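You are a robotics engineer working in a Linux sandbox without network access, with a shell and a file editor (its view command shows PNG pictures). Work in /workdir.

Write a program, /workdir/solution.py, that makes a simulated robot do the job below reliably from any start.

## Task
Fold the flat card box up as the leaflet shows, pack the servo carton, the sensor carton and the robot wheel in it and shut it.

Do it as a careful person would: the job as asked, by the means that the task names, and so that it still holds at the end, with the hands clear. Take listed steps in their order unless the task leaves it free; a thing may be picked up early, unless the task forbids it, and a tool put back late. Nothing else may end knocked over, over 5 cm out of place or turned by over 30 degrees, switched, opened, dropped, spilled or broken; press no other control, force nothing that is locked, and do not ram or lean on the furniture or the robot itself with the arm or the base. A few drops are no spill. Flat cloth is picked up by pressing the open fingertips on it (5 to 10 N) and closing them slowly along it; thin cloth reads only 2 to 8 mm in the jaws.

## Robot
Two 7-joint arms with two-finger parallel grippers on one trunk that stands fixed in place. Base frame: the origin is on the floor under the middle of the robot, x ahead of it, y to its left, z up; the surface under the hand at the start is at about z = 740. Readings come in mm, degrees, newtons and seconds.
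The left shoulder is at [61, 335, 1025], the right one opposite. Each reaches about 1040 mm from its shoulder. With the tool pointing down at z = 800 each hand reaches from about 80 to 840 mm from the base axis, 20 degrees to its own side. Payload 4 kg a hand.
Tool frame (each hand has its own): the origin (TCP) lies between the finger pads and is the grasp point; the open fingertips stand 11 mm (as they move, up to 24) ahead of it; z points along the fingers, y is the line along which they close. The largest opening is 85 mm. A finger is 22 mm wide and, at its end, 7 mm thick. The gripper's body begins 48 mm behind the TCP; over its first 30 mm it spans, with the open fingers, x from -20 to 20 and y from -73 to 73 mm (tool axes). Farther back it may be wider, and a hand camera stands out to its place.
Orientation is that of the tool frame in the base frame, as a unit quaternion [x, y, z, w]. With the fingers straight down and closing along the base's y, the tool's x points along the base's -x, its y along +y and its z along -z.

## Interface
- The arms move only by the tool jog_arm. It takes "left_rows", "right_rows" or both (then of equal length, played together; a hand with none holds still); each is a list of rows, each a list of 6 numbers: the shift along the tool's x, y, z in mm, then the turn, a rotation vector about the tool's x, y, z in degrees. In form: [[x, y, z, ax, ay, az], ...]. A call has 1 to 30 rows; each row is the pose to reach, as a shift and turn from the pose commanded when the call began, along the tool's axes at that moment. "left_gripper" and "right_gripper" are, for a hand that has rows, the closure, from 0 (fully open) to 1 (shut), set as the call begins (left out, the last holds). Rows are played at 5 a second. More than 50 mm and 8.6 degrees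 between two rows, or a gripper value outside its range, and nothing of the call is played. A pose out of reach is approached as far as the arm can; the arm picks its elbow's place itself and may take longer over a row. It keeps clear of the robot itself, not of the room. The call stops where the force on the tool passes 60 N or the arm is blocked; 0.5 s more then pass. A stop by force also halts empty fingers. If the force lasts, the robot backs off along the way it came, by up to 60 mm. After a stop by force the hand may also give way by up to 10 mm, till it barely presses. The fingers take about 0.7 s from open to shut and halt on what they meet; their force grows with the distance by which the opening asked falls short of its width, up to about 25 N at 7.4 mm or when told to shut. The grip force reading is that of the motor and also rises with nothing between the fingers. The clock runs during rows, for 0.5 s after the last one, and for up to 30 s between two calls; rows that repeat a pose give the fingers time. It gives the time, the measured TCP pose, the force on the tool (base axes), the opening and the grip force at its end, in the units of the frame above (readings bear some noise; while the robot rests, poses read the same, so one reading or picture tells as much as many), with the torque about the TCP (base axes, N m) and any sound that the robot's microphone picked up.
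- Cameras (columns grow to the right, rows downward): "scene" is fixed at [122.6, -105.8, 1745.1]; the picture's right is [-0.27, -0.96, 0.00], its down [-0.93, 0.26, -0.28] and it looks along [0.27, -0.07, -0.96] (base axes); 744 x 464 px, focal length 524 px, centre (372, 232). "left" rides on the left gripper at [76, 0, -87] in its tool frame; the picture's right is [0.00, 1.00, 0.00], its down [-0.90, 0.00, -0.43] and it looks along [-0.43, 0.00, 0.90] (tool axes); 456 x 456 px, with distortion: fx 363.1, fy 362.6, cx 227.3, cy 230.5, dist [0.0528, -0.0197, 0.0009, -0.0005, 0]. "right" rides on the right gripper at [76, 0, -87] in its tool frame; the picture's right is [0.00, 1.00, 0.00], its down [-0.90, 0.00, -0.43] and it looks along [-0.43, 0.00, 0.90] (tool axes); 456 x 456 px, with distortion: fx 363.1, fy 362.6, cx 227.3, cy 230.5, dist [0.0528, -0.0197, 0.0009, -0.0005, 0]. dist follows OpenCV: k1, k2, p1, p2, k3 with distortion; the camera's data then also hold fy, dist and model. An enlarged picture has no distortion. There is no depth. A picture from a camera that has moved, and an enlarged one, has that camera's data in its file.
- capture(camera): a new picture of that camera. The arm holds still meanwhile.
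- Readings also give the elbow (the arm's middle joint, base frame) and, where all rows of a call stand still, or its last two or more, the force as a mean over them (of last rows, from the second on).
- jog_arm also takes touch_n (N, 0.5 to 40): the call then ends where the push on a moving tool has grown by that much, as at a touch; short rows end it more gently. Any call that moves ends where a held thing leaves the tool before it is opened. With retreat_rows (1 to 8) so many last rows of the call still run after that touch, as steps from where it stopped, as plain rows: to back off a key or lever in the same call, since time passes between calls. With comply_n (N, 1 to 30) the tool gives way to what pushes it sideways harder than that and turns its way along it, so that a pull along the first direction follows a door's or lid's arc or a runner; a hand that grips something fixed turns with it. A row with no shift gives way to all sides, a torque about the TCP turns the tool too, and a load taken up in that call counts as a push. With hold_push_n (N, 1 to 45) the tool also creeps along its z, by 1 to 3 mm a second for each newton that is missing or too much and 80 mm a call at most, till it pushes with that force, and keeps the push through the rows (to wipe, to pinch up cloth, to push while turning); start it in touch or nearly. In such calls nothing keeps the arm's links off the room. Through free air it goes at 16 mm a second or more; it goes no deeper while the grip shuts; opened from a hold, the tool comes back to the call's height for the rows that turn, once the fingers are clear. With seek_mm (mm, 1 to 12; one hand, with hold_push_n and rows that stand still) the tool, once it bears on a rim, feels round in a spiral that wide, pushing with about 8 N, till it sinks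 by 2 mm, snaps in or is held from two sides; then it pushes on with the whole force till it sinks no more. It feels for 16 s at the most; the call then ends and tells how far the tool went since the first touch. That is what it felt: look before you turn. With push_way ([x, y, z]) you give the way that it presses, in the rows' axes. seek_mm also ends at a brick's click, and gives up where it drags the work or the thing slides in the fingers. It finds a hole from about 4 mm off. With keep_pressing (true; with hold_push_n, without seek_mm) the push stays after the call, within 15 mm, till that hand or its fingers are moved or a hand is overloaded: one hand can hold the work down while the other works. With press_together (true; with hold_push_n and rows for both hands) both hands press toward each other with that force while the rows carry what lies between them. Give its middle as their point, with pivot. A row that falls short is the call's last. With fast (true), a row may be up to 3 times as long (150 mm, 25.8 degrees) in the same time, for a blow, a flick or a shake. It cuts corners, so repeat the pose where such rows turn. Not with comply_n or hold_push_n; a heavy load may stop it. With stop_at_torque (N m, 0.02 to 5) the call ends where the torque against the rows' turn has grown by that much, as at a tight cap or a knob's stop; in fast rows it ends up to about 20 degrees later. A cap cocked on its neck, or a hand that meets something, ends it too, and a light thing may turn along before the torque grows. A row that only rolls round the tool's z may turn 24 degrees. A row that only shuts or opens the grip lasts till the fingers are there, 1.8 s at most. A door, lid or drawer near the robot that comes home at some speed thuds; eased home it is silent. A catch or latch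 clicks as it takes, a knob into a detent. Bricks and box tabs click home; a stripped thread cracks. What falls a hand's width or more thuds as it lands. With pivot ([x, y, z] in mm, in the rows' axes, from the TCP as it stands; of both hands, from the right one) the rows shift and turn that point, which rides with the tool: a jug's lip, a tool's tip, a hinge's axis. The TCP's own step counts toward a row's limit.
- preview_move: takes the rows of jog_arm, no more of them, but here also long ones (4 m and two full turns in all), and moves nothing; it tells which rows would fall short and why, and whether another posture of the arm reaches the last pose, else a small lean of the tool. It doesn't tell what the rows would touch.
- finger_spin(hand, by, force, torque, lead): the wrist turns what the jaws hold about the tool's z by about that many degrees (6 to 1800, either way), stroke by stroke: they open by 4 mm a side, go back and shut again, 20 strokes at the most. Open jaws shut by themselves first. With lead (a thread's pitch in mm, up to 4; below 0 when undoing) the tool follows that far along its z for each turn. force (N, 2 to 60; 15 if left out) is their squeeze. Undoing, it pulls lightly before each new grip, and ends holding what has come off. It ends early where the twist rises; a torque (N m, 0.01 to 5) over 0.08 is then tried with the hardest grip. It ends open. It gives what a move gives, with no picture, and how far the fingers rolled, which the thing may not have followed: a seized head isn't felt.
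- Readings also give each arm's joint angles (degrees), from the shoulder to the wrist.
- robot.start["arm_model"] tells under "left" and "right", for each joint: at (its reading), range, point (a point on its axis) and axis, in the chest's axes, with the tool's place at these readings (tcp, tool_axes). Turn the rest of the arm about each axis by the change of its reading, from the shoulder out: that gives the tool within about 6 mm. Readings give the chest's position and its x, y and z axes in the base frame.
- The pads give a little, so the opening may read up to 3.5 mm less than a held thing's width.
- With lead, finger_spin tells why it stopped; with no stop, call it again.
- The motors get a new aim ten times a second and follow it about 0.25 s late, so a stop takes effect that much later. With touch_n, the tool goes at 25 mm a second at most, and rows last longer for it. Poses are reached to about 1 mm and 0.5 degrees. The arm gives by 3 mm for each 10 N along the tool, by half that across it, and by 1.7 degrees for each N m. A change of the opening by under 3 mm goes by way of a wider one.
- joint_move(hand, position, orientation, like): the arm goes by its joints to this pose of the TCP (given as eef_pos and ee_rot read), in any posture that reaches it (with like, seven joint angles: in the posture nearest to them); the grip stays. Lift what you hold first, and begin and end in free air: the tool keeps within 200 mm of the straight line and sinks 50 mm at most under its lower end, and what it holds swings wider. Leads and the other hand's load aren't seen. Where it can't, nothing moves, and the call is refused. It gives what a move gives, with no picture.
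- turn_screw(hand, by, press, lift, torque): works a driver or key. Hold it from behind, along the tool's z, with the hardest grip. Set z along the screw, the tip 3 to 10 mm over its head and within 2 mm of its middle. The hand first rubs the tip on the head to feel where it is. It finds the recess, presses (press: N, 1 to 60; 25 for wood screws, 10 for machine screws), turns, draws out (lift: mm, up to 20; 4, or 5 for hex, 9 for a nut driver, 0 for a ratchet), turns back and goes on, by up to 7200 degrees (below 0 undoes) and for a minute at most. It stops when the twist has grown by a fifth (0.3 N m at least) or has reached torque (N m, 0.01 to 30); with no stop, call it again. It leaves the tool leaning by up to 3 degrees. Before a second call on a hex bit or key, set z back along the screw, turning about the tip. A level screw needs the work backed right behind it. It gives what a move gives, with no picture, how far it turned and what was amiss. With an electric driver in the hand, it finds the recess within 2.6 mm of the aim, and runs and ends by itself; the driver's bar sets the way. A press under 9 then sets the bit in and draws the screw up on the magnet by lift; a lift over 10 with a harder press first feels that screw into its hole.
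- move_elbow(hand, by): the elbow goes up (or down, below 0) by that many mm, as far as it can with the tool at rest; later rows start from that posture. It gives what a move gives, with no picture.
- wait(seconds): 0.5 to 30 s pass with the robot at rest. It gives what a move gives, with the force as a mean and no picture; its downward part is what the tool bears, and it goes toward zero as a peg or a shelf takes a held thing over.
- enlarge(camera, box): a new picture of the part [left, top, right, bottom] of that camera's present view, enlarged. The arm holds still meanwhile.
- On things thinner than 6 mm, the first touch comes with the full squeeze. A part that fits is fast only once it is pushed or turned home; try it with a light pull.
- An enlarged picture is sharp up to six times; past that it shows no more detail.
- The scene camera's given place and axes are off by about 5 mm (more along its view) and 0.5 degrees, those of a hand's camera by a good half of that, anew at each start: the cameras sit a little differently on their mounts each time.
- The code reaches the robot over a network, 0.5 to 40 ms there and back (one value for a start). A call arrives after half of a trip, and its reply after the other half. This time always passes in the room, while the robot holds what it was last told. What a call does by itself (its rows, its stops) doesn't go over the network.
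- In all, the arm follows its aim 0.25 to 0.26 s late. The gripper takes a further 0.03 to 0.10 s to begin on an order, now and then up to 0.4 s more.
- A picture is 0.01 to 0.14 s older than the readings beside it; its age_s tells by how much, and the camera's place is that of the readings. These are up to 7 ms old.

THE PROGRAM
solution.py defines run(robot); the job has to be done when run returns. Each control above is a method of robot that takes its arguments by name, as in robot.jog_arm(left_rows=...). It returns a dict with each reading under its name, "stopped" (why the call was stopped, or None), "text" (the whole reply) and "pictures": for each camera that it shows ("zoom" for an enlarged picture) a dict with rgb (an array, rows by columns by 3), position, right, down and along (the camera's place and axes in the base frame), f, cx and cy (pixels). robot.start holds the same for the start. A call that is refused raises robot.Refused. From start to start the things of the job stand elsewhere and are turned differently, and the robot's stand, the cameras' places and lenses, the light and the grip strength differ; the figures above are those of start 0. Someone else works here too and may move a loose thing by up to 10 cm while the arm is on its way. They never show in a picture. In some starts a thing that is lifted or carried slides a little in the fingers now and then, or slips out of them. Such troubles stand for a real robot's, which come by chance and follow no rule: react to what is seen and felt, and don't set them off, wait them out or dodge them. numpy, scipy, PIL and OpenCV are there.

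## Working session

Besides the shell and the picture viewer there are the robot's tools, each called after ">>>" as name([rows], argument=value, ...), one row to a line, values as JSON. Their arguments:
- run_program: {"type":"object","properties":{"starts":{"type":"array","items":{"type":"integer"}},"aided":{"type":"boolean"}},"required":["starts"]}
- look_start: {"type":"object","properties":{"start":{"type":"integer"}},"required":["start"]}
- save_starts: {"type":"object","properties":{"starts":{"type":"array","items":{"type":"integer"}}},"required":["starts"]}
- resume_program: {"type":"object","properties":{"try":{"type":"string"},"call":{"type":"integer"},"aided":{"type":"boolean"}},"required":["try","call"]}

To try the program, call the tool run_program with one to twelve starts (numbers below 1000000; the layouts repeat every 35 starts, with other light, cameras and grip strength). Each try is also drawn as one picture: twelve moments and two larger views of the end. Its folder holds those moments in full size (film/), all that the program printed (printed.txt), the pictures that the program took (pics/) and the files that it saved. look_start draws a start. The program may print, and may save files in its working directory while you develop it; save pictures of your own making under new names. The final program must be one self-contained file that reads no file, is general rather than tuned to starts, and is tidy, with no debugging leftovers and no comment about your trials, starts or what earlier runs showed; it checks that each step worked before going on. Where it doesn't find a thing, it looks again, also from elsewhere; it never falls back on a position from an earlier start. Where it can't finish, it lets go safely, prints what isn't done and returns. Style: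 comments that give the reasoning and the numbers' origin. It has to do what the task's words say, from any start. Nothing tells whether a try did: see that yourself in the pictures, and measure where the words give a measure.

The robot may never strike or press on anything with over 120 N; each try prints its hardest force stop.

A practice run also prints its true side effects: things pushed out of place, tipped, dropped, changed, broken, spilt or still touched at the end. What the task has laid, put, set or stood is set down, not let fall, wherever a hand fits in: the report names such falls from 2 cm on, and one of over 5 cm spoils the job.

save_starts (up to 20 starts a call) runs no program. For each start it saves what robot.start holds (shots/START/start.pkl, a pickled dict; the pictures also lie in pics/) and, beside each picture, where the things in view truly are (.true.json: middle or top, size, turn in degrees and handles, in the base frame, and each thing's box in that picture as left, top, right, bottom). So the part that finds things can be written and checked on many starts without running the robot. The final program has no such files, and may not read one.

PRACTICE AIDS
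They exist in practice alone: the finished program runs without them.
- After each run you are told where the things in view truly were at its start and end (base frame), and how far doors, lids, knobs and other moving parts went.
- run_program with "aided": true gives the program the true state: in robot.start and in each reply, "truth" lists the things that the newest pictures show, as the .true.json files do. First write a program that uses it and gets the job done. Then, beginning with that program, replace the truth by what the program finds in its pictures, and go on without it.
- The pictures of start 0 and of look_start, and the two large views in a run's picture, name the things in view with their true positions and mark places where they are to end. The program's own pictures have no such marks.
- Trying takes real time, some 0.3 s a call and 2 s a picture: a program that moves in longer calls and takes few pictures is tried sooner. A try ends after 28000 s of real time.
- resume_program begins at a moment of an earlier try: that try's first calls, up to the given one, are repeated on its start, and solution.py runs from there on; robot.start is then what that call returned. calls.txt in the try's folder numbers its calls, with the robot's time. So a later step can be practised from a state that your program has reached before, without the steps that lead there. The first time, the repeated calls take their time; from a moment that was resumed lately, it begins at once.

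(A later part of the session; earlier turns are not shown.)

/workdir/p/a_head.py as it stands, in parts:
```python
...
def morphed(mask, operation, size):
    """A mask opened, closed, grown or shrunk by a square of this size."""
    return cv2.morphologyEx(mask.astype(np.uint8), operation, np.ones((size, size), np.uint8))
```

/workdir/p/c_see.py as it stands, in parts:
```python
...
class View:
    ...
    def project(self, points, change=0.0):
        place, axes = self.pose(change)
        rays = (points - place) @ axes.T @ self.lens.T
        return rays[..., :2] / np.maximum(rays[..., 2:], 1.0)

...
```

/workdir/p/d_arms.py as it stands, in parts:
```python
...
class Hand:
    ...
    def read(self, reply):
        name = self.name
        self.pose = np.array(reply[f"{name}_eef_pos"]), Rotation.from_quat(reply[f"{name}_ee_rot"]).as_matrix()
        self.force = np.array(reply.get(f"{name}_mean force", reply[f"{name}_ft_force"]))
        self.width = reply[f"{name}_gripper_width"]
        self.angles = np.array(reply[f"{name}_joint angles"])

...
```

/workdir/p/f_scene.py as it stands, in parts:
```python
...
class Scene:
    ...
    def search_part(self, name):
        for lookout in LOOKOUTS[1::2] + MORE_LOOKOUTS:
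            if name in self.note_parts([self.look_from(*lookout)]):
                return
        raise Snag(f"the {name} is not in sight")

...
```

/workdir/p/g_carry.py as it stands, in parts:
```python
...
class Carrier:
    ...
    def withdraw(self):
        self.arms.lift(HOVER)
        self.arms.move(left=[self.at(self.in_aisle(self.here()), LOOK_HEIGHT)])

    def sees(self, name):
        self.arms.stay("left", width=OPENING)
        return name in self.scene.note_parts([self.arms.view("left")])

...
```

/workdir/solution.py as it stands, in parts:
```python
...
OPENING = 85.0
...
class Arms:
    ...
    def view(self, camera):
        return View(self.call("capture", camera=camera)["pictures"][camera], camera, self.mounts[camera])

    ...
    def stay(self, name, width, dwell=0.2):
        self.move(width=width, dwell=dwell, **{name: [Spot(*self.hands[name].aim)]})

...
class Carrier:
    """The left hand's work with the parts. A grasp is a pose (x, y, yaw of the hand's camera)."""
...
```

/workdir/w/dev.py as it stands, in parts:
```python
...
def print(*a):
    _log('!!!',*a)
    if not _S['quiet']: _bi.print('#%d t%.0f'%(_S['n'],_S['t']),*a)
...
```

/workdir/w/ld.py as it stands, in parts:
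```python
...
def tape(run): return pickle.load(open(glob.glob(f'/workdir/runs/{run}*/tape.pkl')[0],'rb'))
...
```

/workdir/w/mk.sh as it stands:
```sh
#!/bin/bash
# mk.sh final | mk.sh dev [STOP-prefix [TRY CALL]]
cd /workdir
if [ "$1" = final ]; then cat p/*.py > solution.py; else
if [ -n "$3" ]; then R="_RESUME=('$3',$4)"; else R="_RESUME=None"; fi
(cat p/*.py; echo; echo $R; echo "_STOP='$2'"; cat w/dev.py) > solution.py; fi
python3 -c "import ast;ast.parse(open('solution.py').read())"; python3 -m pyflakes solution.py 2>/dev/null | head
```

View /workdir/runs/057_start7005/film.png

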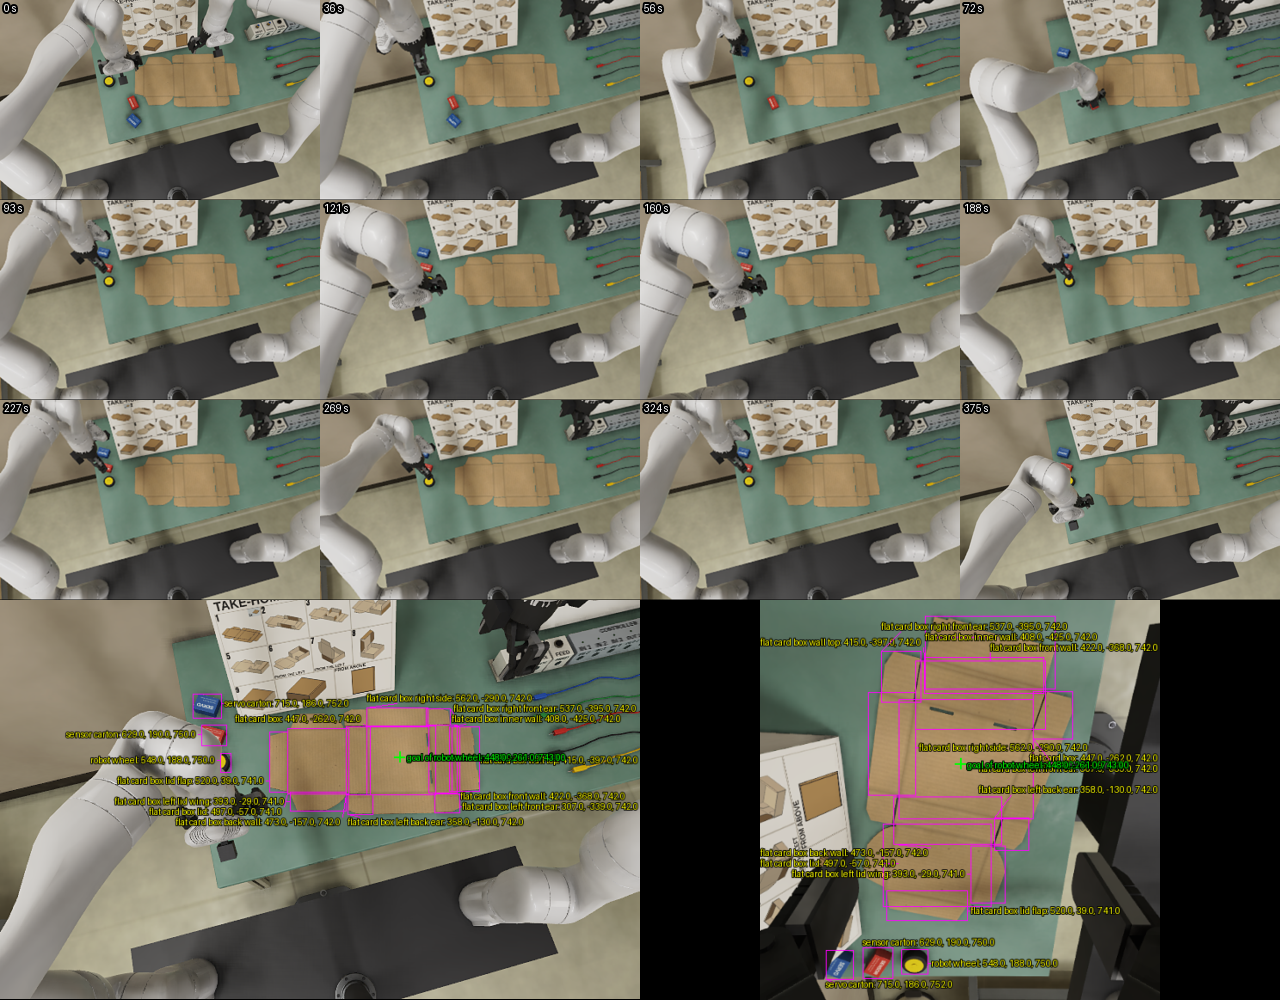

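```bash
cd /workdir; cat > w/tp.py <<'E'
import sys,json,glob,numpy as np
from PIL import Image
np.set_printoptions(precision=2,suppress=True,linewidth=200)
src=''.join(open(f).read() for f in sorted(glob.glob('/workdir/p/*.py')))
S={}; exec(src,S)
def load(f):
    j=json.load(open(f[:-4]+'.json')); j['rgb']=np.array(Image.open(f).convert('RGB')); return j
if __name__=='__main__':
  for f in sys.argv[1:]:
    v=S['View'](load(f),'left',np.zeros(6))
    print(f,v.place)
    for n in S['PARTS']: print('  ',n,[(p,round(m,1)) for p,m in S['spot_part'](v,n)])
E
python3 w/tp.py runs/057_start7005/pics/{052,059,064,070}_left.png; python3 - <<'E'
from PIL import Image
d='/workdir/runs/057_start7005/pics/'
fs=[d+f for f in ('052_left.png','059_left.png','064_left.png')]
M=Image.new('RGB',(456*3,456))
for i,f in enumerate(fs): M.paste(Image.open(f).convert('RGB'),(456*i,0))
M.save('/workdir/w/m_tmp.png')
E
```

```text
runs/057_start7005/pics/052_left.png [664.5 252.7 967.3]
   servo carton [(array([720.11, 186.43,  59.58]), 0.8), (array([720.25, 186.5 ,  59.63]), 0.4), (array([720.23, 186.54,  59.72]), 0.3)]
   sensor carton [(array([633.86, 190.33,  59.44]), 0.9), (array([633.8 , 190.44,  59.4 ]), 0.5), (array([633.77, 190.61,  59.33]), 0.4)]
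   robot wheel [(array([553.16, 188.67,  60.15]), 0.3), (array([552.85, 188.82,  60.15]), 0.5), (array([553.  , 188.98,  51.13]), 1.0)]
runs/057_start7005/pics/059_left.png [588.8 120.9 965.9]
   servo carton []
   sensor carton [(array([627.84, 185.09,  60.05]), 0.8), (array([627.9 , 185.13,  60.05]), 0.6), (array([627.91, 185.08,  60.07]), 0.5)]
   robot wheel []
runs/057_start7005/pics/064_left.png [ 254.   149.5 1237.5]
   servo carton [(array([710.05, 188.09,  58.89]), 2.2), (array([710.07, 188.29,  58.86]), 0.8), (array([709.99, 188.31,  59.99]), 0.6)]
   sensor carton [(array([624.76, 192.3 ,  59.71]), 1.6), (array([624.87, 192.53,  59.61]), 0.9), (array([624.73, 192.45,  60.11]), 0.6)]
   robot wheel [(array([543.98, 190.28,  90.85]), 2.0), (array([543.5 , 190.25,  60.7 ]), 2.9), (array([542.67, 190.1 , 179.98]), 3.6)]
runs/057_start7005/pics/070_left.png [586.3 121.2 968.1]
   servo carton []
   sensor carton [(array([627.69, 185.05,  60.  ]), 0.8), (array([627.71, 184.99,  60.2 ]), 0.5), (array([627.74, 185.02,  60.04]), 0.4)]
   robot wheel []
```

View /workdir/w/m_tmp.png

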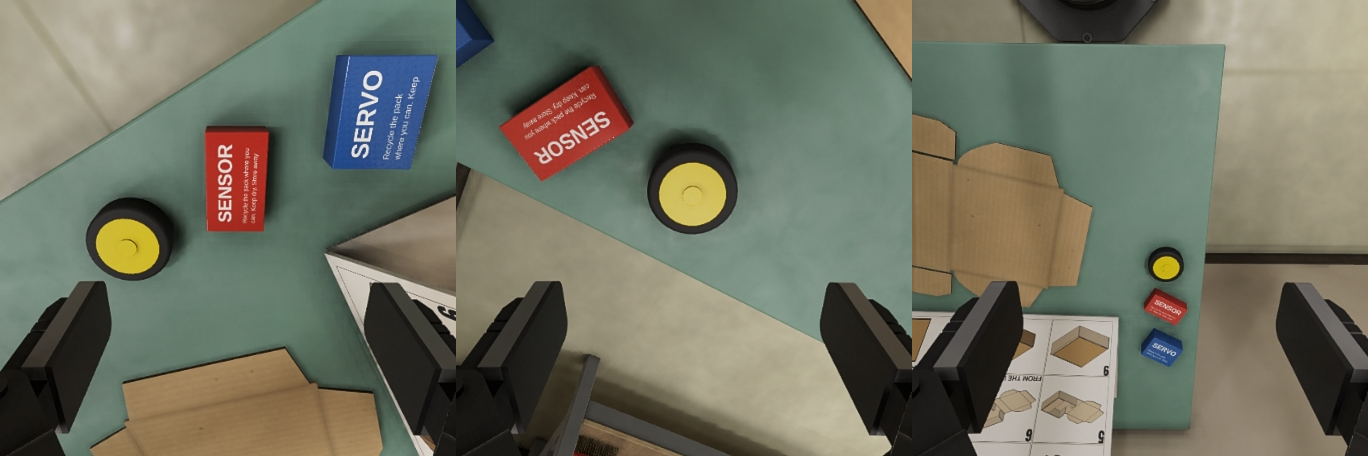

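```bash
cd /workdir; python3 - <<'E'
import sys; sys.path.insert(0,'w')
from tp import *
import cv2
for f,(u,v_) in (('052',(128,247)),('059',(237,195)),('070',(237,195))):
    p=load(f'runs/057_start7005/pics/{f}_left.png'); v=S['View'](p,'left',np.zeros(6))
    t=v.tints['robot wheel'][v_-20:v_+20,u-20:u+20]
    print(f,p['rgb'][v_-15,u-15],np.percentile(t,[5,25,50,75,95]), v.card[v_-20:v_+20,u-20:u+20].mean())
E
```

```text
052 [208 187  51] [1.42 1.47 1.55 1.62 1.68] 0.000625
059 [207 191  89] [0.73 0.77 0.81 0.85 0.91] 0.0
070 [230 211 101] [0.72 0.75 0.79 0.83 0.9 ] 0.0
```

```bash
cd /workdir; nproc; cat > w/tint.py <<'E'
# colour statistics of the parts' tops (with truth) in aided tapes
import sys,glob,pickle,numpy as np,cv2
sys.path.insert(0,'/workdir/w')
from tp import S
from multiprocessing import Pool
def rg(p):
    rgb=np.ascontiguousarray(p['rgb'])
    lens=np.array([[p['f'],0,p['cx']],[0,p.get('fy',p['f']),p['cy']],[0,0,1]],float)
    if p.get('dist') is not None: rgb=cv2.undistort(rgb,lens,np.array(p['dist'],float))
    rgb=cv2.GaussianBlur(rgb.astype(np.float32),(0,0),0.7)
    log=np.log(rgb+3); red,green=log[...,0]-log[...,1],log[...,1]-log[...,2]
    lit=rgb.max(axis=2)>30
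    g=lit&(red-0.7*green<-0.22)&(green>-0.05)&(green<0.35); seen=g.mean()>0.01
    return red-(np.median(red[g]) if seen else -0.22),green-(np.median(green[g]) if seen else 0.15),lit
def one(d):
    st,log=pickle.load(open(d+'/tape.pkl','rb')); out=[]
    for i,(name,k,r) in enumerate(log):
        if name!='capture' or not isinstance(r,dict) or 'truth' not in r: continue
        cam=k['camera']; p=r['pictures'][cam]; v=S['View'](p,cam,np.zeros(6)); red,green,lit=rg(p)
        for t in r['truth']:
            n=t['name']
            if n not in S['PARTS'] or abs(t['centre'][2]-740-S['PARTS'][n][2]/2)>5: continue
            sp=[s for s in S['spot_part'](v,n) if np.linalg.norm(s[0][:2]-t['centre'][:2])<15]
            c=S['part_corners'](n,np.r_[t['centre'][:2],t['yaw']]); c=c[c[:,2]>750]
            c=c.mean(0)+(c-c.mean(0))*0.6
            px=v.project(c)
            if px.min()<15 or px.max()>440: continue
            m=S['filled'](v.shape,[px])>0
            if lit[m].mean()<0.95: continue
            tt=v.tints[n][m]; sel=tt>=np.percentile(tt,60)
            out.append((d,i+1,cam,n,v.place[2],np.median(red[m][sel]),np.median(green[m][sel]),np.percentile(tt,85),min([s[1] for s in sp],default=99)))
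    return out
if __name__=='__main__':
    ds=[d for g in sys.argv[1:] for d in sorted(glob.glob('/workdir/runs/'+g))]
    with Pool(4) as P: R=sum(P.map(one,ds),[])
    pickle.dump(R,open('/workdir/w/tint.pkl','wb'))
    for n in S['PARTS']:
        A=np.array([r[4:] for r in R if r[3]==n and r[7]>0.25]); print(n,len(A),'tint pct',np.percentile(A[:,3],[0,0.5,1,2,5,25,50]),'missed',(A[:,4]>4.5).sum())
        print('  red',np.percentile(A[:,1],[0,1,50,99,100]),'green',np.percentile(A[:,2],[0,1,50,99,100]))
        for r in sorted([r for r in R if r[3]==n and r[7]>0.25],key=lambda r:r[7])[:8]: print('   ',r[0][14:],r[1:3],np.array(r[4:]))
E
time python3 w/tint.py "047*" "051*" "052*"
```

```text
2
servo carton 407 tint pct [0.41 0.61 0.82 0.87 1.44 1.91 2.06] missed 25
  red [-0.55 -0.52 -0.28  0.13  0.17] green [-0.77 -0.76 -0.67 -0.31 -0.2 ]
    052_start68 (17, 'left') [968.1    0.17  -0.2    0.41   0.51]
    051_start38 (66, 'left') [1081.8     0.13   -0.23    0.54    0.73]
    047_start33 (17, 'left') [966.9    0.15  -0.26   0.6    0.42]
    047_start27 (328, 'left') [969.     0.13  -0.3    0.78   0.6 ]
    052_start55 (412, 'left') [967.8    0.14  -0.31   0.82   0.81]
    051_start46 (407, 'left') [969.4    0.13  -0.31   0.84   0.74]
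    052_start51 (390, 'left') [967.4    0.12  -0.32   0.86   0.59]
    047_start27 (319, 'left') [966.3    0.11  -0.32   0.87   0.6 ]
sensor carton 450 tint pct [0.35 0.91 1.04 1.13 1.67 2.74 3.04] missed 2
  red [0.23 0.49 1.26 1.57 1.61] green [-0.16 -0.11  0.04  0.16  0.18]
    052_start67 (17, 'left') [967.9    0.23  -0.16   0.35   2.68]
    051_start36 (363, 'left') [967.     0.46  -0.09   0.86   0.48]
    051_start47 (32, 'left') [966.5    0.47  -0.08   0.9    0.79]
    052_start51 (32, 'left') [965.1    0.46  -0.11   0.95   0.52]
    051_start46 (357, 'left') [967.1    0.48  -0.11   1.02   0.55]
    047_start27 (343, 'left') [966.8    0.52  -0.08   1.06   0.47]
    052_start55 (412, 'left') [967.8    0.49  -0.12   1.07   0.66]
    052_start51 (352, 'left') [968.9    0.5   -0.11   1.09   0.85]
robot wheel 543 tint pct [0.44 0.45 0.45 0.45 0.48 1.47 2.22] missed 70
  red [0.24 0.28 0.39 0.51 0.52] green [0.27 0.28 1.76 2.7  2.81]
    051_start45 (440, 'right') [1080.8     0.43    0.27    0.44   99.  ]
    052_start68 (414, 'right') [1081.      0.43    0.27    0.44   99.  ]
    051_start46 (436, 'right') [1080.7     0.47    0.28    0.45   99.  ]
    047_start23 (446, 'right') [1080.3     0.46    0.28    0.45   99.  ]
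    052_start64 (402, 'right') [1080.6     0.47    0.28    0.45   99.  ]
    052_start59 (430, 'right') [1080.4     0.47    0.28    0.45   99.  ]
    047_start6 (353, 'right') [1079.6     0.47    0.28    0.45   99.  ]
    051_start38 (398, 'right') [1080.1     0.45    0.28    0.45   99.  ]
real	1m24.196s
user	2m41.105s
sys	0m3.356s
```

```bash
cd /workdir; python3 - <<'E'
import pickle,numpy as np
np.set_printoptions(precision=2,suppress=True,linewidth=200)
R=pickle.load(open('w/tint.pkl','rb'))
W=[r for r in R if r[3]=='robot wheel' and (r[5]<0.38 or r[6]>0.4)]
for r in sorted(W,key=lambda r:r[7])[:16]: print(r[0][14:],r[1:3],np.array(r[4:]))
for n in ('servo carton','sensor carton'):
    print(n); 
    for r in [r for r in R if r[3]==n and r[8]>3 and r[7]>0.25][:30]: print('  ',r[0][14:],r[1:3],np.array(r[4:]))
E
```

```text
052_start69 (26, 'left') [968.4    0.2   -0.01   0.1   99.  ]
051_start44 (17, 'left') [968.2    0.29   0.38   0.57  99.  ]
052_start63 (26, 'left') [967.2    0.32   0.64   0.89  99.  ]
052_start49 (26, 'left') [966.1    0.34   0.66   0.9   99.  ]
047_start31 (41, 'left') [965.5    0.33   0.74   0.99  99.  ]
052_start40 (56, 'left') [967.6    0.29   0.76   1.02   0.1 ]
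052_start69 (355, 'left') [968.1    0.32   0.78   1.05   0.14]
047_start15 (26, 'left') [967.7    0.31   0.82   1.09   0.62]
052_start69 (41, 'left') [967.7    0.33   0.81   1.09   0.16]
051_start44 (371, 'left') [968.     0.33   0.82   1.09   1.35]
047_start31 (17, 'left') [969.2    0.29   0.82   1.1    1.  ]
051_start47 (357, 'left') [970.3    0.24   0.85   1.13   0.68]
052_start53 (47, 'left') [966.3    0.25   0.87   1.14   0.65]
051_start44 (32, 'left') [967.8    0.35   0.88   1.16   0.77]
052_start40 (411, 'left') [967.1    0.29   0.87   1.16   0.12]
047_start6 (303, 'left') [964.7    0.31   0.88   1.16   0.26]
servo carton
   047_start15 (211, 'left') [1081.3    -0.16   -0.6     1.81    5.  ]
   047_start33 (116, 'left') [1081.9    -0.16   -0.65    2.03    4.34]
   047_start6 (327, 'left') [967.4   -0.23  -0.65   2.01   3.25]
   051_start35 (421, 'right') [1079.8    -0.18   -0.64    1.98    4.74]
   051_start36 (387, 'right') [1080.4    -0.18   -0.65    2.     99.  ]
   051_start36 (406, 'right') [1080.4    -0.18   -0.65    1.99    3.84]
   051_start38 (374, 'right') [1080.4    -0.23   -0.64    2.      3.42]
   051_start42 (385, 'right') [1080.5    -0.25   -0.67    2.07   99.  ]
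   051_start42 (404, 'right') [1080.5    -0.25   -0.68    2.13   99.  ]
   051_start43 (405, 'right') [1080.6    -0.28   -0.69    2.13    5.53]
   051_start44 (366, 'right') [1080.2    -0.14   -0.63    1.9    99.  ]
   051_start44 (385, 'right') [1080.2    -0.14   -0.61    1.86    3.66]
   051_start44 (404, 'right') [1080.2    -0.13   -0.62    1.88   99.  ]
   051_start45 (416, 'right') [1080.8    -0.23   -0.66    2.04    3.28]
   051_start46 (412, 'right') [1081.     -0.15   -0.62    1.89   99.  ]
   051_start47 (101, 'left') [1081.7    -0.26   -0.61    1.87    5.14]
   051_start47 (409, 'right') [1080.8    -0.26   -0.66    2.07    3.21]
   051_start48 (403, 'right') [1080.8    -0.21   -0.67    2.07    5.28]
   051_start65 (405, 'right') [1080.7    -0.2    -0.64    1.97    4.32]
   052_start40 (463, 'right') [1081.     -0.23   -0.67    2.08    5.12]
   052_start49 (386, 'right') [1080.5    -0.28   -0.7     2.16    5.61]
   052_start49 (405, 'right') [1080.4    -0.28   -0.7     2.17    6.1 ]
   052_start51 (404, 'right') [1079.9    -0.16   -0.63    1.96    4.58]
   052_start53 (407, 'right') [1080.2    -0.29   -0.68    2.1    99.  ]
   052_start53 (426, 'right') [1080.2    -0.3    -0.69    2.12   99.  ]
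   052_start55 (417, 'right') [1080.5    -0.18   -0.64    1.95   99.  ]
   052_start59 (406, 'right') [1080.4    -0.2    -0.64    2.     99.  ]
   052_start61 (58, 'right') [1079.7    -0.22   -0.66    2.02    4.84]
   052_start61 (372, 'right') [1080.5    -0.21   -0.66    2.02   99.  ]
   052_start63 (386, 'right') [1080.7    -0.17   -0.63    1.96   99.  ]
sensor carton
   047_start19 (9, 'right') [1236.9     1.1     0.04    2.53    4.  ]
   047_start19 (81, 'left') [1082.1     1.15   -0.      2.84    3.65]
   051_start43 (97, 'left') [1081.6     1.12   -0.      2.73    3.07]
   051_start44 (9, 'right') [1236.7     1.19    0.04    2.79    5.23]
   051_start47 (101, 'left') [1081.7     0.49    0.02    1.61   99.  ]
   052_start40 (56, 'left') [967.6    1.51   0.17   3.37   3.8 ]
```

```bash
cd /workdir; cat > w/tint2.py <<'E'
# spot_part over aided tapes with the present p/ code: misses, false finds, errors (mounts as calibrated)
import sys,glob,pickle,numpy as np,cv2
sys.path.insert(0,'/workdir/w')
from tp import S
from multiprocessing import Pool
def one(d):
    st,log=pickle.load(open(d+'/tape.pkl','rb')); L=pickle.load(open(d+'/looks.pkl','rb')); out=[]; T={t['name']:t for t in st.get('truth',[])}
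    for i,(name,k,r) in enumerate(log):
        if isinstance(r,dict): T.update({t['name']:t for t in r.get('truth',[])})
        if name!='capture' or not isinstance(r,dict): continue
        cam=k['camera']; p=r['pictures'][cam]; m=next((l for l in L if l['n']>=i),L[-1])['mounts'][cam]; v=S['View'](p,cam,m.copy())
        for n in S['PARTS']:
            pose,mis=min(S['spot_part'](v,n),key=lambda s:s[1],default=(None,99))
            if mis<8 and n in T: out.append((d[14:],i+1,cam,n,v.place[2],mis,np.linalg.norm(pose[:2]-T[n]['centre'][:2])))
    return out
if __name__=='__main__':
    ds=[d for g in sys.argv[2:] for d in sorted(glob.glob('/workdir/runs/'+g))]
    with Pool(2) as P: R=sum(P.map(one,ds),[])
    pickle.dump(R,open('/workdir/w/%s.pkl'%sys.argv[1],'wb'))
    for n in S['PARTS']:
        for lo,hi in((900,1000),(1000,1150),(1150,1300)):
            A=np.array([r[4:] for r in R if r[3]==n and lo<r[4]<hi and r[5]<4.5 and r[6]<15])
            print(n,lo,len(A),'misfit',np.percentile(A[:,1],[50,90,99]),'err',np.percentile(A[:,2],[50,90,99,100]))
        print('  false',[(r[0],r[1],r[2],round(r[5],1),round(r[6])) for r in R if r[3]==n and r[6]>=15 and r[5]<5.5])
E
time python3 w/tint2.py t_old "047*" "051*" "052*"
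```

```text
servo carton 900 200 misfit [0.56 1.37 3.4 ] err [1.25 3.32 8.21 8.58]
servo carton 1000 108 misfit [1.56 3.64 4.36] err [ 2.36 10.24 13.93 14.97]
servo carton 1150 93 misfit [0.8  1.42 2.37] err [1.19 2.67 4.74 5.71]
  false [('051_start36', 387, 'right', 4.9, 15), ('051_start42', 385, 'right', 5.2, 15), ('051_start43', 405, 'right', 5.3, 15), ('051_start44', 366, 'right', 5.1, 16), ('051_start44', 404, 'right', 4.9, 16), ('051_start46', 412, 'right', 4.9, 16), ('051_start48', 403, 'right', 5.3, 17), ('052_start40', 463, 'right', 5.4, 16), ('052_start49', 386, 'right', 5.1, 17), ('052_start51', 404, 'right', 4.9, 16), ('052_start55', 417, 'right', 5.3, 16), ('052_start59', 406, 'right', 5.4, 16), ('052_start61', 372, 'right', 5.1, 17), ('052_start63', 386, 'right', 5.0, 17), ('052_start63', 405, 'right', 5.1, 17), ('052_start64', 378, 'right', 4.9, 16)]
sensor carton 900 201 misfit [0.52 1.16 3.78] err [1.44 3.25 4.48 5.87]
sensor carton 1000 213 misfit [1.01 3.63 4.37] err [3.57 5.6  6.58 6.97]
sensor carton 1150 96 misfit [0.77 1.3  2.12] err [1.25 2.64 4.6  5.12]
  false []
robot wheel 900 185 misfit [0.42 0.81 3.37] err [1.22 2.41 3.05 3.28]
robot wheel 1000 282 misfit [1.58 2.93 3.66] err [2.14 3.57 5.66 7.33]
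robot wheel 1150 104 misfit [1.96 2.46 3.68] err [1.01 2.13 5.   5.25]
  false []
real	1m6.630s
user	2m5.432s
sys	0m2.170s
```

```bash
cd /workdir; cp -r p w/p_ctx8; python3 - <<'E'
import sys; sys.path.insert(0,'w'); from sub import sub
sub('c','''        # How strongly a pixel has each part's colour: 0 is white, at (0.21, -0.1), and from 1 on it is sure.
''','''        # How strongly a pixel has each part's colour: 0 is white, at (0.21, -0.1), and from 1 on it is sure.
        # The wheel's yellow is measured across the line from white to card, so that card reads 0 too.
''')
sub('c','''* (green + 0.1) / 0.85}''','''* (green - 1.45 * red + 0.4) / 0.45}''')
E
python3 w/tint2.py t_new "047*" "051*" "052*" | grep -A4 "wheel 900"; python3 w/tp.py runs/057_start7005/pics/{059,064,070}_left.png | grep wheel
```

```text
robot wheel 900 189 misfit [0.37 0.93 3.45] err [1.25 2.56 3.45 6.39]
robot wheel 1000 288 misfit [1.8  3.06 4.05] err [2.14 3.81 6.62 7.5 ]
robot wheel 1150 103 misfit [2.61 3.26 4.41] err [0.91 1.84 5.08 5.66]
  false []
   robot wheel [(array([547.05, 183.37, 120.1 ]), 0.1), (array([547.04, 183.39,  67.54]), 0.4), (array([547.03, 183.88,  29.47]), 3.2)]
   robot wheel [(array([543.88, 190.17,  89.98]), 2.6), (array([543.31, 190.29,   0.79]), 3.1), (array([542.47, 190.44,  89.97]), 3.9)]
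   robot wheel [(array([546.81, 183.34, 119.69]), 0.2), (array([546.81, 183.27, 119.69]), 0.4), (array([546.7 , 183.63, 165.87]), 3.5)]
```

```bash
cd /workdir; python3 - <<'E'
import sys; sys.path.insert(0,'w'); from sub import sub
sub('c','''    # Glare washes a part out toward white, so paler blobs are tried too if they have a sure core.
    masks = [morphed(tint > level, cv2.MORPH_CLOSE, 7) for level in (1, 0.5, 0.2)]
''','''    # Blur widens a strong colour and glare washes it out toward white, so blobs are cut at several
    # levels; each must have a sure core.
    masks = [morphed(tint > level, cv2.MORPH_CLOSE, 7) for level in (1, 2, 0.5, 0.2)]
''')
E
python3 w/tint2.py t_new "047*" "051*" "052*" | cut -c1-400
```

```text
servo carton 900 200 misfit [0.56 1.37 3.4 ] err [1.25 3.32 8.21 8.58]
servo carton 1000 108 misfit [1.56 3.64 4.36] err [ 2.36 10.24 13.93 14.97]
servo carton 1150 93 misfit [0.8  1.42 2.37] err [1.19 2.67 4.74 5.71]
  false [('051_start36', 387, 'right', 4.9, 15), ('051_start42', 385, 'right', 5.2, 15), ('051_start43', 405, 'right', 5.3, 15), ('051_start44', 366, 'right', 5.1, 16), ('051_start44', 404, 'right', 4.9, 16), ('051_start46', 412, 'right', 4.9, 16), ('051_start48', 403, 'right', 5.3, 17), ('052_start40', 463, 'right', 5.4, 16), ('052_start49', 386, 'right', 5.1, 17), ('052_start51', 404, 'right', 4
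sensor carton 900 201 misfit [0.52 1.16 3.78] err [1.44 3.25 4.48 5.87]
sensor carton 1000 213 misfit [1.01 3.63 4.37] err [3.57 5.6  6.58 6.97]
sensor carton 1150 96 misfit [0.77 1.3  2.12] err [1.25 2.64 4.6  5.12]
  false []
robot wheel 900 189 misfit [0.33 0.62 3.45] err [1.26 2.56 3.56 6.39]
robot wheel 1000 288 misfit [1.19 3.06 4.05] err [2.16 4.3  6.62 7.5 ]
robot wheel 1150 103 misfit [1.23 1.93 2.74] err [1.16 2.3  4.87 5.29]
  false []
```

```bash
cd /workdir; python3 - <<'E'
import pickle
o={r[:4]:r[4:] for r in pickle.load(open('w/t_old.pkl','rb')) if r[5]<4.5}; n={r[:4]:r[4:] for r in pickle.load(open('w/t_new.pkl','rb')) if r[5]<4.5}
print('lost',[(k,o[k]) for k in o.keys()-n.keys()]); print('won',[(k,[round(x,1) for x in n[k]]) for k in n.keys()-o.keys()])
import sys; sys.path.insert(0,'w'); from sub import sub
sub('g','''        """Come over a part and see it there, since it may have been moved; gives the grasp."""
        for _ in range(3):
''','''        """Come over a part and see it there, since it may have been moved; gives the grasp."""
        searched = False
        for _ in range(3):
''')
sub('g','''            if not self.sees(name):
                self.withdraw()
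                self.scene.search_part(name)
                continue
''','''            # Glare can wash a part out from just this side. Then the look from elsewhere has to do:
            # it is good to 6 mm, and the jaws open 7 mm wider on each side.
            if not self.sees(name) and not searched:
                self.withdraw()
                self.scene.search_part(name)
                searched = True
                continue
''')
sub('g','''        if not seen or np.linalg.norm(self.scene.parts[name][:2] - goal[:2]) > 12:
''','''        if not seen:
            self.scene.search_part(name)
        if np.linalg.norm(self.scene.parts[name][:2] - goal[:2]) > 12:
''')
E
grep -n "GRASP_SLACK =" p/*.py
```

```text
lost [(('051_start48', 3, 'right', 'robot wheel'), (np.float64(1236.2), 4.366795146580067, np.float64(5.0036326765245045)))]
won [(('052_start68', 77, 'left', 'robot wheel'), [np.float64(1082.4), 4.0, np.float64(6.7)]), (('052_start64', 93, 'left', 'robot wheel'), [np.float64(1082.0), 4.0, np.float64(6.6)]), (('052_start64', 47, 'left', 'robot wheel'), [np.float64(1081.7), 4.3, np.float64(7.2)]), (('052_start64', 155, 'left', 'robot wheel'), [np.float64(1081.3), 4.0, np.float64(7.5)]), (('052_start64', 137, 'left', 'robot wheel'), [np.float64(1081.9), 4.3, np.float64(6.6)]), (('052_start63', 26, 'left', 'robot wheel'), [np.float64(967.2), 3.4, np.float64(2.6)]), (('052_start49', 26, 'left', 'robot wheel'), [np.float64(966.1), 0.6, np.float64(0.4)]), (('052_start64', 303, 'left', 'robot wheel'), [np.float64(1081.4), 4.3, np.float64(6.6)]), (('047_start31', 41, 'left', 'robot wheel'), [np.float64(965.5), 0.8, np.float64(2.3)]), (('052_start40', 26, 'left', 'robot wheel'), [np.float64(966.9), 3.6, np.float64(0.5)])]
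p/e_plan.py:22:GRASP_SLACK = 14.0  # the jaws open this much wider than a part: five times the error of sight
```

```bash
cd /workdir; w/mk.sh dev; cat >> solution.py <<'E'
def _blind(self,name):
    self.arms.stay("left", width=OPENING); self.arms.view("left"); return False
Carrier.sees=_blind
E
python3 -c "import ast;ast.parse(open('solution.py').read())"; python3 - <<'E'
import pickle,glob
print(sum(sum(1 for n,k,r in pickle.load(open(d+'/tape.pkl','rb'))[1] if n=='capture') for g in('047','051','052') for d in glob.glob(f'/workdir/runs/{g}*')))
E
```

```text
1727
```

>>> run_program(starts=[7005,33,16], aided=true)

```text
start 7005: the program ran to its end; ended at 1176 s after 572 calls; force stops 0; side effects: none; picture: runs/058_start7005/film.png
truly, at the start (base frame, mm): flat card box middle [447.0, -262.0, 742.0], turned -14.0 degrees; servo carton middle [321.0, 111.0, 752.0], turned 34.0 degrees; flat card box inside top [448.0, -261.0, 743.0], turned -14.0 degrees; sensor carton middle [409.0, 95.0, 750.0], turned 11.0 degrees; robot wheel middle [548.0, 188.0, 750.0], turned 25.0 degrees; flat card box right side middle [562.0, -290.0, 742.0], turned to -0.0 degrees (shut 90.0, open 0.0); flat card box back wall middle [473.0, -157.0, 742.0], turned to -0.1 degrees (shut 90.0, open 0.0); flat card box right back ear middle [587.0, -185.0, 742.0], turned to -0.0 degrees (shut 90.0, open 0.0); flat card box front wall middle [422.0, -368.0, 742.0], turned to 0.0 degrees (shut 90.0, open 0.0); flat card box left side middle [332.0, -235.0, 742.0], turned to -0.0 degrees (shut 90.0, open 0.0); flat card box right front ear middle [537.0, -395.0, 742.0], turned to -0.0 degrees (shut 90.0, open 0.0); flat card box wall top middle [415.0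, -397.0, 742.0], turned to -0.0 degrees (shut 90.0, open 0.0); flat card box lid flap middle [520.0, 39.0, 741.0], turned to -0.0 degrees (shut 90.0, open 0.0); flat card box left back ear middle [358.0, -130.0, 742.0], turned to -0.0 degrees (shut 90.0, open 0.0); flat card box lid middle [497.0, -57.0, 741.0], turned to 0.1 degrees (shut 90.0, open 0.0); flat card box inner wall middle [408.0, -425.0, 742.0], turned to 0.0 degrees (shut 90.0, open 0.0)
truly, at the end (base frame, mm): flat card box wall top middle [404.0, 90.0, 795.0], turned to 87.4 degrees (shut 90.0, open 0.0); flat card box lid flap middle [404.0, 81.0, 772.0], turned to 87.3 degrees (shut 90.0, open 0.0); flat card box lid middle [405.0, 4.0, 794.0], turned to 92.5 degrees (shut 90.0, open 0.0); flat card box front wall middle [404.0, 93.0, 768.0], turned to 89.5 degrees (shut 90.0, open 0.0); flat card box inner wall middle [404.0, 86.0, 769.0], turned to 91.9 degrees (shut 90.0, open 0.0); flat card box right lid wing middle [320.0, 7.0, 774.0], turned to 96.4 degrees (shut 90.0, open 0.0); flat card box left lid wing middle [489.0, 8.0, 774.0], turned to 95.9 degrees (shut 90.0, open 0.0); flat card box right side middle [314.0, 10.0, 768.0], turned to 91.0 degrees (shut 90.0, open 0.0); flat card box left side middle [496.0, 12.0, 768.0], turned to 89.5 degrees (shut 90.0, open 0.0); flat card box back wall middle [405.0, -71.0, 768.0], turned to 87.6 degrees (shut 90.0, open 0.0); box leaflet middle [744.0, -102.0, 873.0], turned -92.0 degrees
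truly, parts that move: flat card box right side turns from 90 (shut) to 0 (open) degrees: -0 at the start, -0.1 to 159.2 on the way, 91 at the end; flat card box back wall turns from 90 (shut) to 0 (open) degrees: -0.1 at the start, -0.7 to 90.8 on the way, 87.6 at the end; flat card box right back ear turns from 90 (shut) to 0 (open) degrees: -0 at the start, -72.5 to 164.9 on the way, 89.5 at the end; flat card box front wall turns from 90 (shut) to 0 (open) degrees: 0 at the start, -0.1 to 90.5 on the way, 89.5 at the end; flat card box left side turns from 90 (shut) to 0 (open) degrees: -0 at the start, -0.1 to 155.2 on the way, 89.5 at the end; flat card box right front ear turns from 90 (shut) to 0 (open) degrees: -0 at the start, -72.6 to 161.1 on the way, 89.6 at the end; flat card box wall top turns from 90 (shut) to 0 (open) degrees: -0 at the start, -0.3 to 98.4 on the way, 87.4 at the end; flat card box lid flap turns from 90 (shut) to 0 (open) degrees: -0 at the start, -0.1 to 120.5 on the way, 87.3 at the end
#572 t1176 The box is folded, packed and shut.

start 33: the program ran to its end; ended at 1121 s after 501 calls; force stops 0; side effects: none; picture: runs/058_start33/film.png
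truly, at the start (base frame, mm): flat card box middle [579.0, -106.0, 741.0], turned -122.0 degrees; servo carton middle [349.0, -13.0, 752.0], turned -33.0 degrees; flat card box inside top [580.0, -107.0, 743.0], turned -122.0 degrees; sensor carton middle [517.0, 64.0, 753.0], turned -95.0 degrees; robot wheel middle [620.0, 176.0, 750.0], turned -18.0 degrees; flat card box right front ear middle [425.0, -150.0, 741.0], turned to -0.0 degrees (shut 90.0, open 0.0); flat card box right side middle [517.0, -206.0, 741.0], turned to -0.0 degrees (shut 90.0, open 0.0); flat card box left front ear middle [549.0, 51.0, 741.0], turned to -0.0 degrees (shut 90.0, open 0.0); flat card box front wall middle [487.0, -49.0, 741.0], turned to -0.0 degrees (shut 90.0, open 0.0); flat card box wall top middle [461.0, -33.0, 741.0], turned to 0.0 degrees (shut 90.0, open 0.0); flat card box inner wall middle [436.0, -18.0, 741.0], turned to 0.0 degrees (shut 90.0, open 0.0); flat card box right back ear middle [608.0, -263.0, 741.0], turned to 0.0 degrees (shut 90.0, open 0.0); flat card box left side middle [641.0, -5.0, 741.0], turned to -0.0 degrees (shut 90.0, open 0.0); flat card box back wall middle [671.0, -163.0, 741.0], turned to -0.0 degrees (shut 90.0, open 0.0)
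truly, at the end (base frame, mm): flat card box middle [459.0, 11.0, 741.0], turned -167.0 degrees; flat card box wall top middle [442.0, 88.0, 795.0], turned to 88.8 degrees (shut 90.0, open 0.0); flat card box front wall middle [441.0, 91.0, 768.0], turned to 89.5 degrees (shut 90.0, open 0.0); flat card box inner wall middle [443.0, 84.0, 769.0], turned to 90.4 degrees (shut 90.0, open 0.0); flat card box lid flap middle [444.0, 79.0, 768.0], turned to 86.0 degrees (shut 90.0, open 0.0); flat card box lid middle [461.0, 4.0, 792.0], turned to 93.8 degrees (shut 90.0, open 0.0); flat card box left lid wing middle [543.0, 26.0, 772.0], turned to 95.4 degrees (shut 90.0, open 0.0); flat card box right lid wing middle [378.0, -12.0, 772.0], turned to 96.5 degrees (shut 90.0, open 0.0); flat card box left side middle [549.0, 31.0, 768.0], turned to 89.6 degrees (shut 90.0, open 0.0); flat card box right side middle [370.0, -9.0, 768.0], turned to 90.6 degrees (shut 90.0, open 0.0); flat card box back wall middle [478.0, -70.0, 768.0], turned to 87.7 degrees (shut 90.0, open 0.0)
truly, parts that move: flat card box right front ear turns from 90 (shut) to 0 (open) degrees: -0 at the start, -70.8 to 162.8 on the way, 89.6 at the end; flat card box right side turns from 90 (shut) to 0 (open) degrees: -0 at the start, -0.1 to 158.6 on the way, 90.6 at the end; flat card box left front ear turns from 90 (shut) to 0 (open) degrees: -0 at the start, -66.6 to 162.9 on the way, 89.6 at the end; flat card box front wall turns from 90 (shut) to 0 (open) degrees: -0 at the start, -0.1 to 90.5 on the way, 89.5 at the end; flat card box wall top turns from 90 (shut) to 0 (open) degrees: 0 at the start, 0 to 98.5 on the way, 88.8 at the end; flat card box inner wall turns from 90 (shut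) to 0 (open) degrees: 0 at the start, 0 to 109.2 on the way, 90.4 at the end; flat card box right back ear turns from 90 (shut) to 0 (open) degrees: 0 at the start, -70.8 to 162.3 on the way, 89.5 at the end; flat card box left side turns from 90 (shut) to 0 (open) degrees: -0 at the start, -0.1 to 157.5 on the way, 89.6 at the end
#442 t989 Trying to pack the parts: stopped in row 7 (left hand): the held thing left the tool; the commanded pose is now the measured one.
#501 t1120 The box is folded, packed and shut.

start 16: the program ran to its end; ended at 1183 s after 553 calls; force stops 0; side effects: none; picture: runs/058_start16/film.png
truly, at the start (base frame, mm): flat card box middle [387.0, -158.0, 741.0], turned -172.0 degrees; servo carton middle [288.0, 90.0, 752.0], turned -58.0 degrees; flat card box inside top [387.0, -160.0, 743.0], turned -172.0 degrees; sensor carton middle [409.0, 116.0, 750.0], turned -63.0 degrees; robot wheel middle [581.0, -8.0, 750.0], turned -166.0 degrees; box leaflet middle [700.0, -286.0, 873.0], turned -92.0 degrees; flat card box left lid wing middle [522.0, -356.0, 741.0], turned to 0.0 degrees (shut 90.0, open 0.0); flat card box left back ear middle [518.0, -249.0, 741.0], turned to 0.0 degrees (shut 90.0, open 0.0); flat card box lid middle [415.0, -367.0, 741.0], turned to 0.0 degrees (shut 90.0, open 0.0); flat card box left front ear middle [490.0, -36.0, 741.0], turned to -0.0 degrees (shut 90.0, open 0.0); flat card box back wall middle [401.0, -265.0, 741.0], turned to -0.0 degrees (shut 90.0, open 0.0); flat card box lid flap middle [428.0, -465.0, 741.0], turned to 0.0 degrees (shut 90.0, open 0.0); flat card box inner wall middle [365.0, 8.0, 741.0], turned to -0.0 degrees (shut 90.0, open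 0.0); flat card box wall top middle [369.0, -21.0, 741.0], turned to -0.0 degrees (shut 90.0, open 0.0); flat card box left side middle [504.0, -142.0, 741.0], turned to 0.0 degrees (shut 90.0, open 0.0); flat card box front wall middle [373.0, -50.0, 741.0], turned to -0.0 degrees (shut 90.0, open 0.0)
truly, at the end (base frame, mm): flat card box wall top middle [380.0, 63.0, 794.0], turned to 92.1 degrees (shut 90.0, open 0.0); flat card box lid flap middle [380.0, 55.0, 773.0], turned to 87.5 degrees (shut 90.0, open 0.0); flat card box lid middle [381.0, -23.0, 795.0], turned to 92.1 degrees (shut 90.0, open 0.0); flat card box front wall middle [380.0, 66.0, 768.0], turned to 89.5 degrees (shut 90.0, open 0.0); flat card box inner wall middle [380.0, 59.0, 768.0], turned to 87.1 degrees (shut 90.0, open 0.0); flat card box right lid wing middle [296.0, -20.0, 774.0], turned to 96.2 degrees (shut 90.0, open 0.0); flat card box left lid wing middle [465.0, -19.0, 774.0], turned to 96.3 degrees (shut 90.0, open 0.0); flat card box right side middle [289.0, -16.0, 768.0], turned to 90.8 degrees (shut 90.0, open 0.0); flat card box left side middle [472.0, -15.0, 768.0], turned to 89.5 degrees (shut 90.0, open 0.0); flat card box back wall middle [381.0, -98.0, 768.0], turned to 87.6 degrees (shut 90.0, open 0.0); box leaflet middle [700.0, -286.0, 873.0], turned -92.0 degrees
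truly, parts that move: flat card box left lid wing turns from 90 (shut) to 0 (open) degrees: 0 at the start, 0 to 166.5 on the way, 96.3 at the end; flat card box left back ear turns from 90 (shut) to 0 (open) degrees: 0 at the start, -66.3 to 165.8 on the way, 89.5 at the end; flat card box lid turns from 90 (shut) to 0 (open) degrees: 0 at the start, -0.5 to 92.1 on the way, 92.1 at the end; flat card box left front ear turns from 90 (shut) to 0 (open) degrees: -0 at the start, -66.4 to 162.6 on the way, 89.6 at the end; flat card box back wall turns from 90 (shut) to 0 (open) degrees: -0 at the start, -1.3 to 91.2 on the way, 87.6 at the end; flat card box lid flap turns from 90 (shut) to 0 (open) degrees: 0 at the start, 0 to 123.2 on the way, 87.5 at the end; flat card box inner wall turns from 90 (shut) to 0 (open) degrees: -0 at the start, -0 to 109 on the way, 87.1 at the end; flat card box wall top turns from 90 (shut) to 0 (open) degrees: -0 at the start, -0.3 to 98.5 on the way, 92.1 at the end
#405 t849 Trying to pack the parts: the fingers missed the sensor carton.
#494 t1057 Trying to pack the parts: stopped in row 8 (left hand): the held thing left the tool; the commanded pose is now the measured one.
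#553 t1183 The box is folded, packed and shut.
```

```bash
cd /workdir; python3 - <<'E'
import pickle,numpy as np
np.set_printoptions(precision=0,suppress=True,linewidth=200)
for d in ('058_start33','058_start16','051_start43'):
    st,log=pickle.load(open(f'runs/{d}/tape.pkl','rb'))
    for i,(n,k,r) in enumerate(log):
        if isinstance(r,dict) and r.get('stopped') and 'left the tool' in r['stopped'] and 'left_rows' in k and len(k['left_rows'])>5 and log[i-1][2]['left_gripper_width']>30 and 'right_rows' not in k and log[i-1][1].get('left_gripper')==1:
            print(d,i+1,r['stopped'][:30],'rows',len(k['left_rows']),'t',round(r['time']-log[i-1][2]['time'],1),'from',np.array(log[i-1][2]['left_eef_pos']),'at',np.array(r['left_eef_pos']))
            print('   z of rows',-np.array(k['left_rows'])[:,2]+29)
            for j in range(i-1,i+5):
                rr=log[j][2]
                print('   ',j+1,log[j][0],[(t['name'][:6],np.array(t['centre']),round(t['yaw']),round(t.get('tilt',0))) for t in rr.get('truth',[]) if t['name'] in('servo carton','sensor carton','robot wheel','flat card box')],rr.get('heard'))
E
```

```text
058_start33 437 stopped in row 7 (left hand):  rows 24 t 1.9 from [719. 325. 769.] at [591. 322. 790.]
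   z of rows [ 52.  52.  52.  52.  52.  52.  52.  52.  52.  52.  52.  52.  52.  52.  78. 104. 104. 104. 104. 104. 104. 104. 104. 104.]
    436 jog_arm [('flat c', array([459.,  10., 741.]), -167, 0), ('servo ', array([717., 324., 752.]), -149, 0), ('sensor', array([418.,  30., 753.]), -77, 0), ('robot ', array([466., -24., 753.]), -6, 0)] None
    437 jog_arm [('flat c', array([459.,  10., 741.]), -167, 0), ('servo ', array([716., 326., 752.]), -149, 0), ('sensor', array([418.,  30., 753.]), -77, 0), ('robot ', array([466., -24., 753.]), -6, 0)] None
    438 jog_arm [('flat c', array([459.,  10., 741.]), -167, 0), ('servo ', array([716., 326., 752.]), -149, 0), ('sensor', array([418.,  30., 753.]), -77, 0), ('robot ', array([466., -24., 753.]), -6, 0)] None
    439 jog_arm [('flat c', array([459.,  10., 741.]), -167, 0), ('servo ', array([716., 326., 752.]), -149, 0), ('sensor', array([418.,  30., 753.]), -77, 0), ('robot ', array([466., -24., 753.]), -6, 0)] None
    440 jog_arm [('flat c', array([459.,  10., 741.]), -167, 0), ('servo ', array([716., 326., 752.]), -149, 0), ('sensor', array([418.,  30., 753.]), -77, 0), ('robot ', array([466., -24., 753.]), -6, 0)] None
    441 capture [('flat c', array([459.,  10., 741.]), -167, 0), ('servo ', array([716., 326., 752.]), -149, 0), ('sensor', array([418.,  30., 753.]), -77, 0), ('robot ', array([466., -24., 753.]), -6, 0)] None
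058_start16 489 stopped in row 8 (left hand):  rows 17 t 2.0 from [702. 139. 768.] at [554. 139. 795.]
   z of rows [ 52.  52.  52.  52.  52.  52.  76. 100. 104. 104. 104. 104. 104. 104. 104. 104. 104.]
    488 jog_arm [('flat c', array([379., -16., 741.]), -180, 0), ('servo ', array([702., 139., 752.]), -59, 0), ('sensor', array([340.,  12., 753.]), -90, 0), ('robot ', array([379., -56., 753.]), -168, 0)] None
    489 jog_arm [('flat c', array([379., -16., 741.]), -180, 0), ('servo ', array([652., 139., 752.]), -60, 0), ('sensor', array([340.,  12., 753.]), -90, 0), ('robot ', array([379., -56., 753.]), -168, 0)] None
    490 jog_arm [('flat c', array([379., -16., 741.]), -180, 0), ('servo ', array([652., 139., 752.]), -60, 0), ('sensor', array([340.,  12., 753.]), -90, 0), ('robot ', array([379., -56., 753.]), -168, 0)] None
    491 jog_arm [('flat c', array([379., -16., 741.]), -180, 0), ('servo ', array([652., 139., 752.]), -60, 0), ('sensor', array([340.,  12., 753.]), -90, 0), ('robot ', array([379., -56., 753.]), -168, 0)] None
    492 jog_arm [('flat c', array([379., -16., 741.]), -180, 0), ('servo ', array([652., 139., 752.]), -60, 0), ('sensor', array([340.,  12., 753.]), -90, 0), ('robot ', array([379., -56., 753.]), -168, 0)] None
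    493 capture [('flat c', array([379., -16., 741.]), -180, 0), ('servo ', array([652., 139., 752.]), -60, 0), ('sensor', array([340.,  12., 753.]), -90, 0), ('robot ', array([379., -56., 753.]), -168, 0)] None
```

```bash
cd /workdir; w/mk.sh final; cp solution.py w/final_v2.py; diff w/final_v1.py solution.py; awk 'length>120' solution.py | wc -l
```

```text
260a261
>         # The wheel's yellow is measured across the line from white to card, so that card reads 0 too.
263c264
<                       WHEEL: (lit & (red > 0.15) & (red < 0.6)) * (green + 0.1) / 0.85}
---
>                       WHEEL: (lit & (red > 0.15) & (red < 0.6)) * (green - 1.45 * red + 0.4) / 0.45}
407,408c408,410
<     # Glare washes a part out toward white, so paler blobs are tried too if they have a sure core.
<     masks = [morphed(tint > level, cv2.MORPH_CLOSE, 7) for level in (1, 0.5, 0.2)]
---
>     # Blur widens a strong colour and glare washes it out toward white, so blobs are cut at several
>     # levels; each must have a sure core.
>     masks = [morphed(tint > level, cv2.MORPH_CLOSE, 7) for level in (1, 2, 0.5, 0.2)]
1036a1039
>         searched = False
1044c1047,1049
<             if not self.sees(name):
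---
>             # Glare can wash a part out from just this side. Then the look from elsewhere has to do:
>             # it is good to 6 mm, and the jaws open 7 mm wider on each side.
>             if not self.sees(name) and not searched:
1046a1052
>                 searched = True
1103c1109,1111
<         if not seen or np.linalg.norm(self.scene.parts[name][:2] - goal[:2]) > 12:
---
>         if not seen:
>             self.scene.search_part(name)
>         if np.linalg.norm(self.scene.parts[name][:2] - goal[:2]) > 12:
0
```

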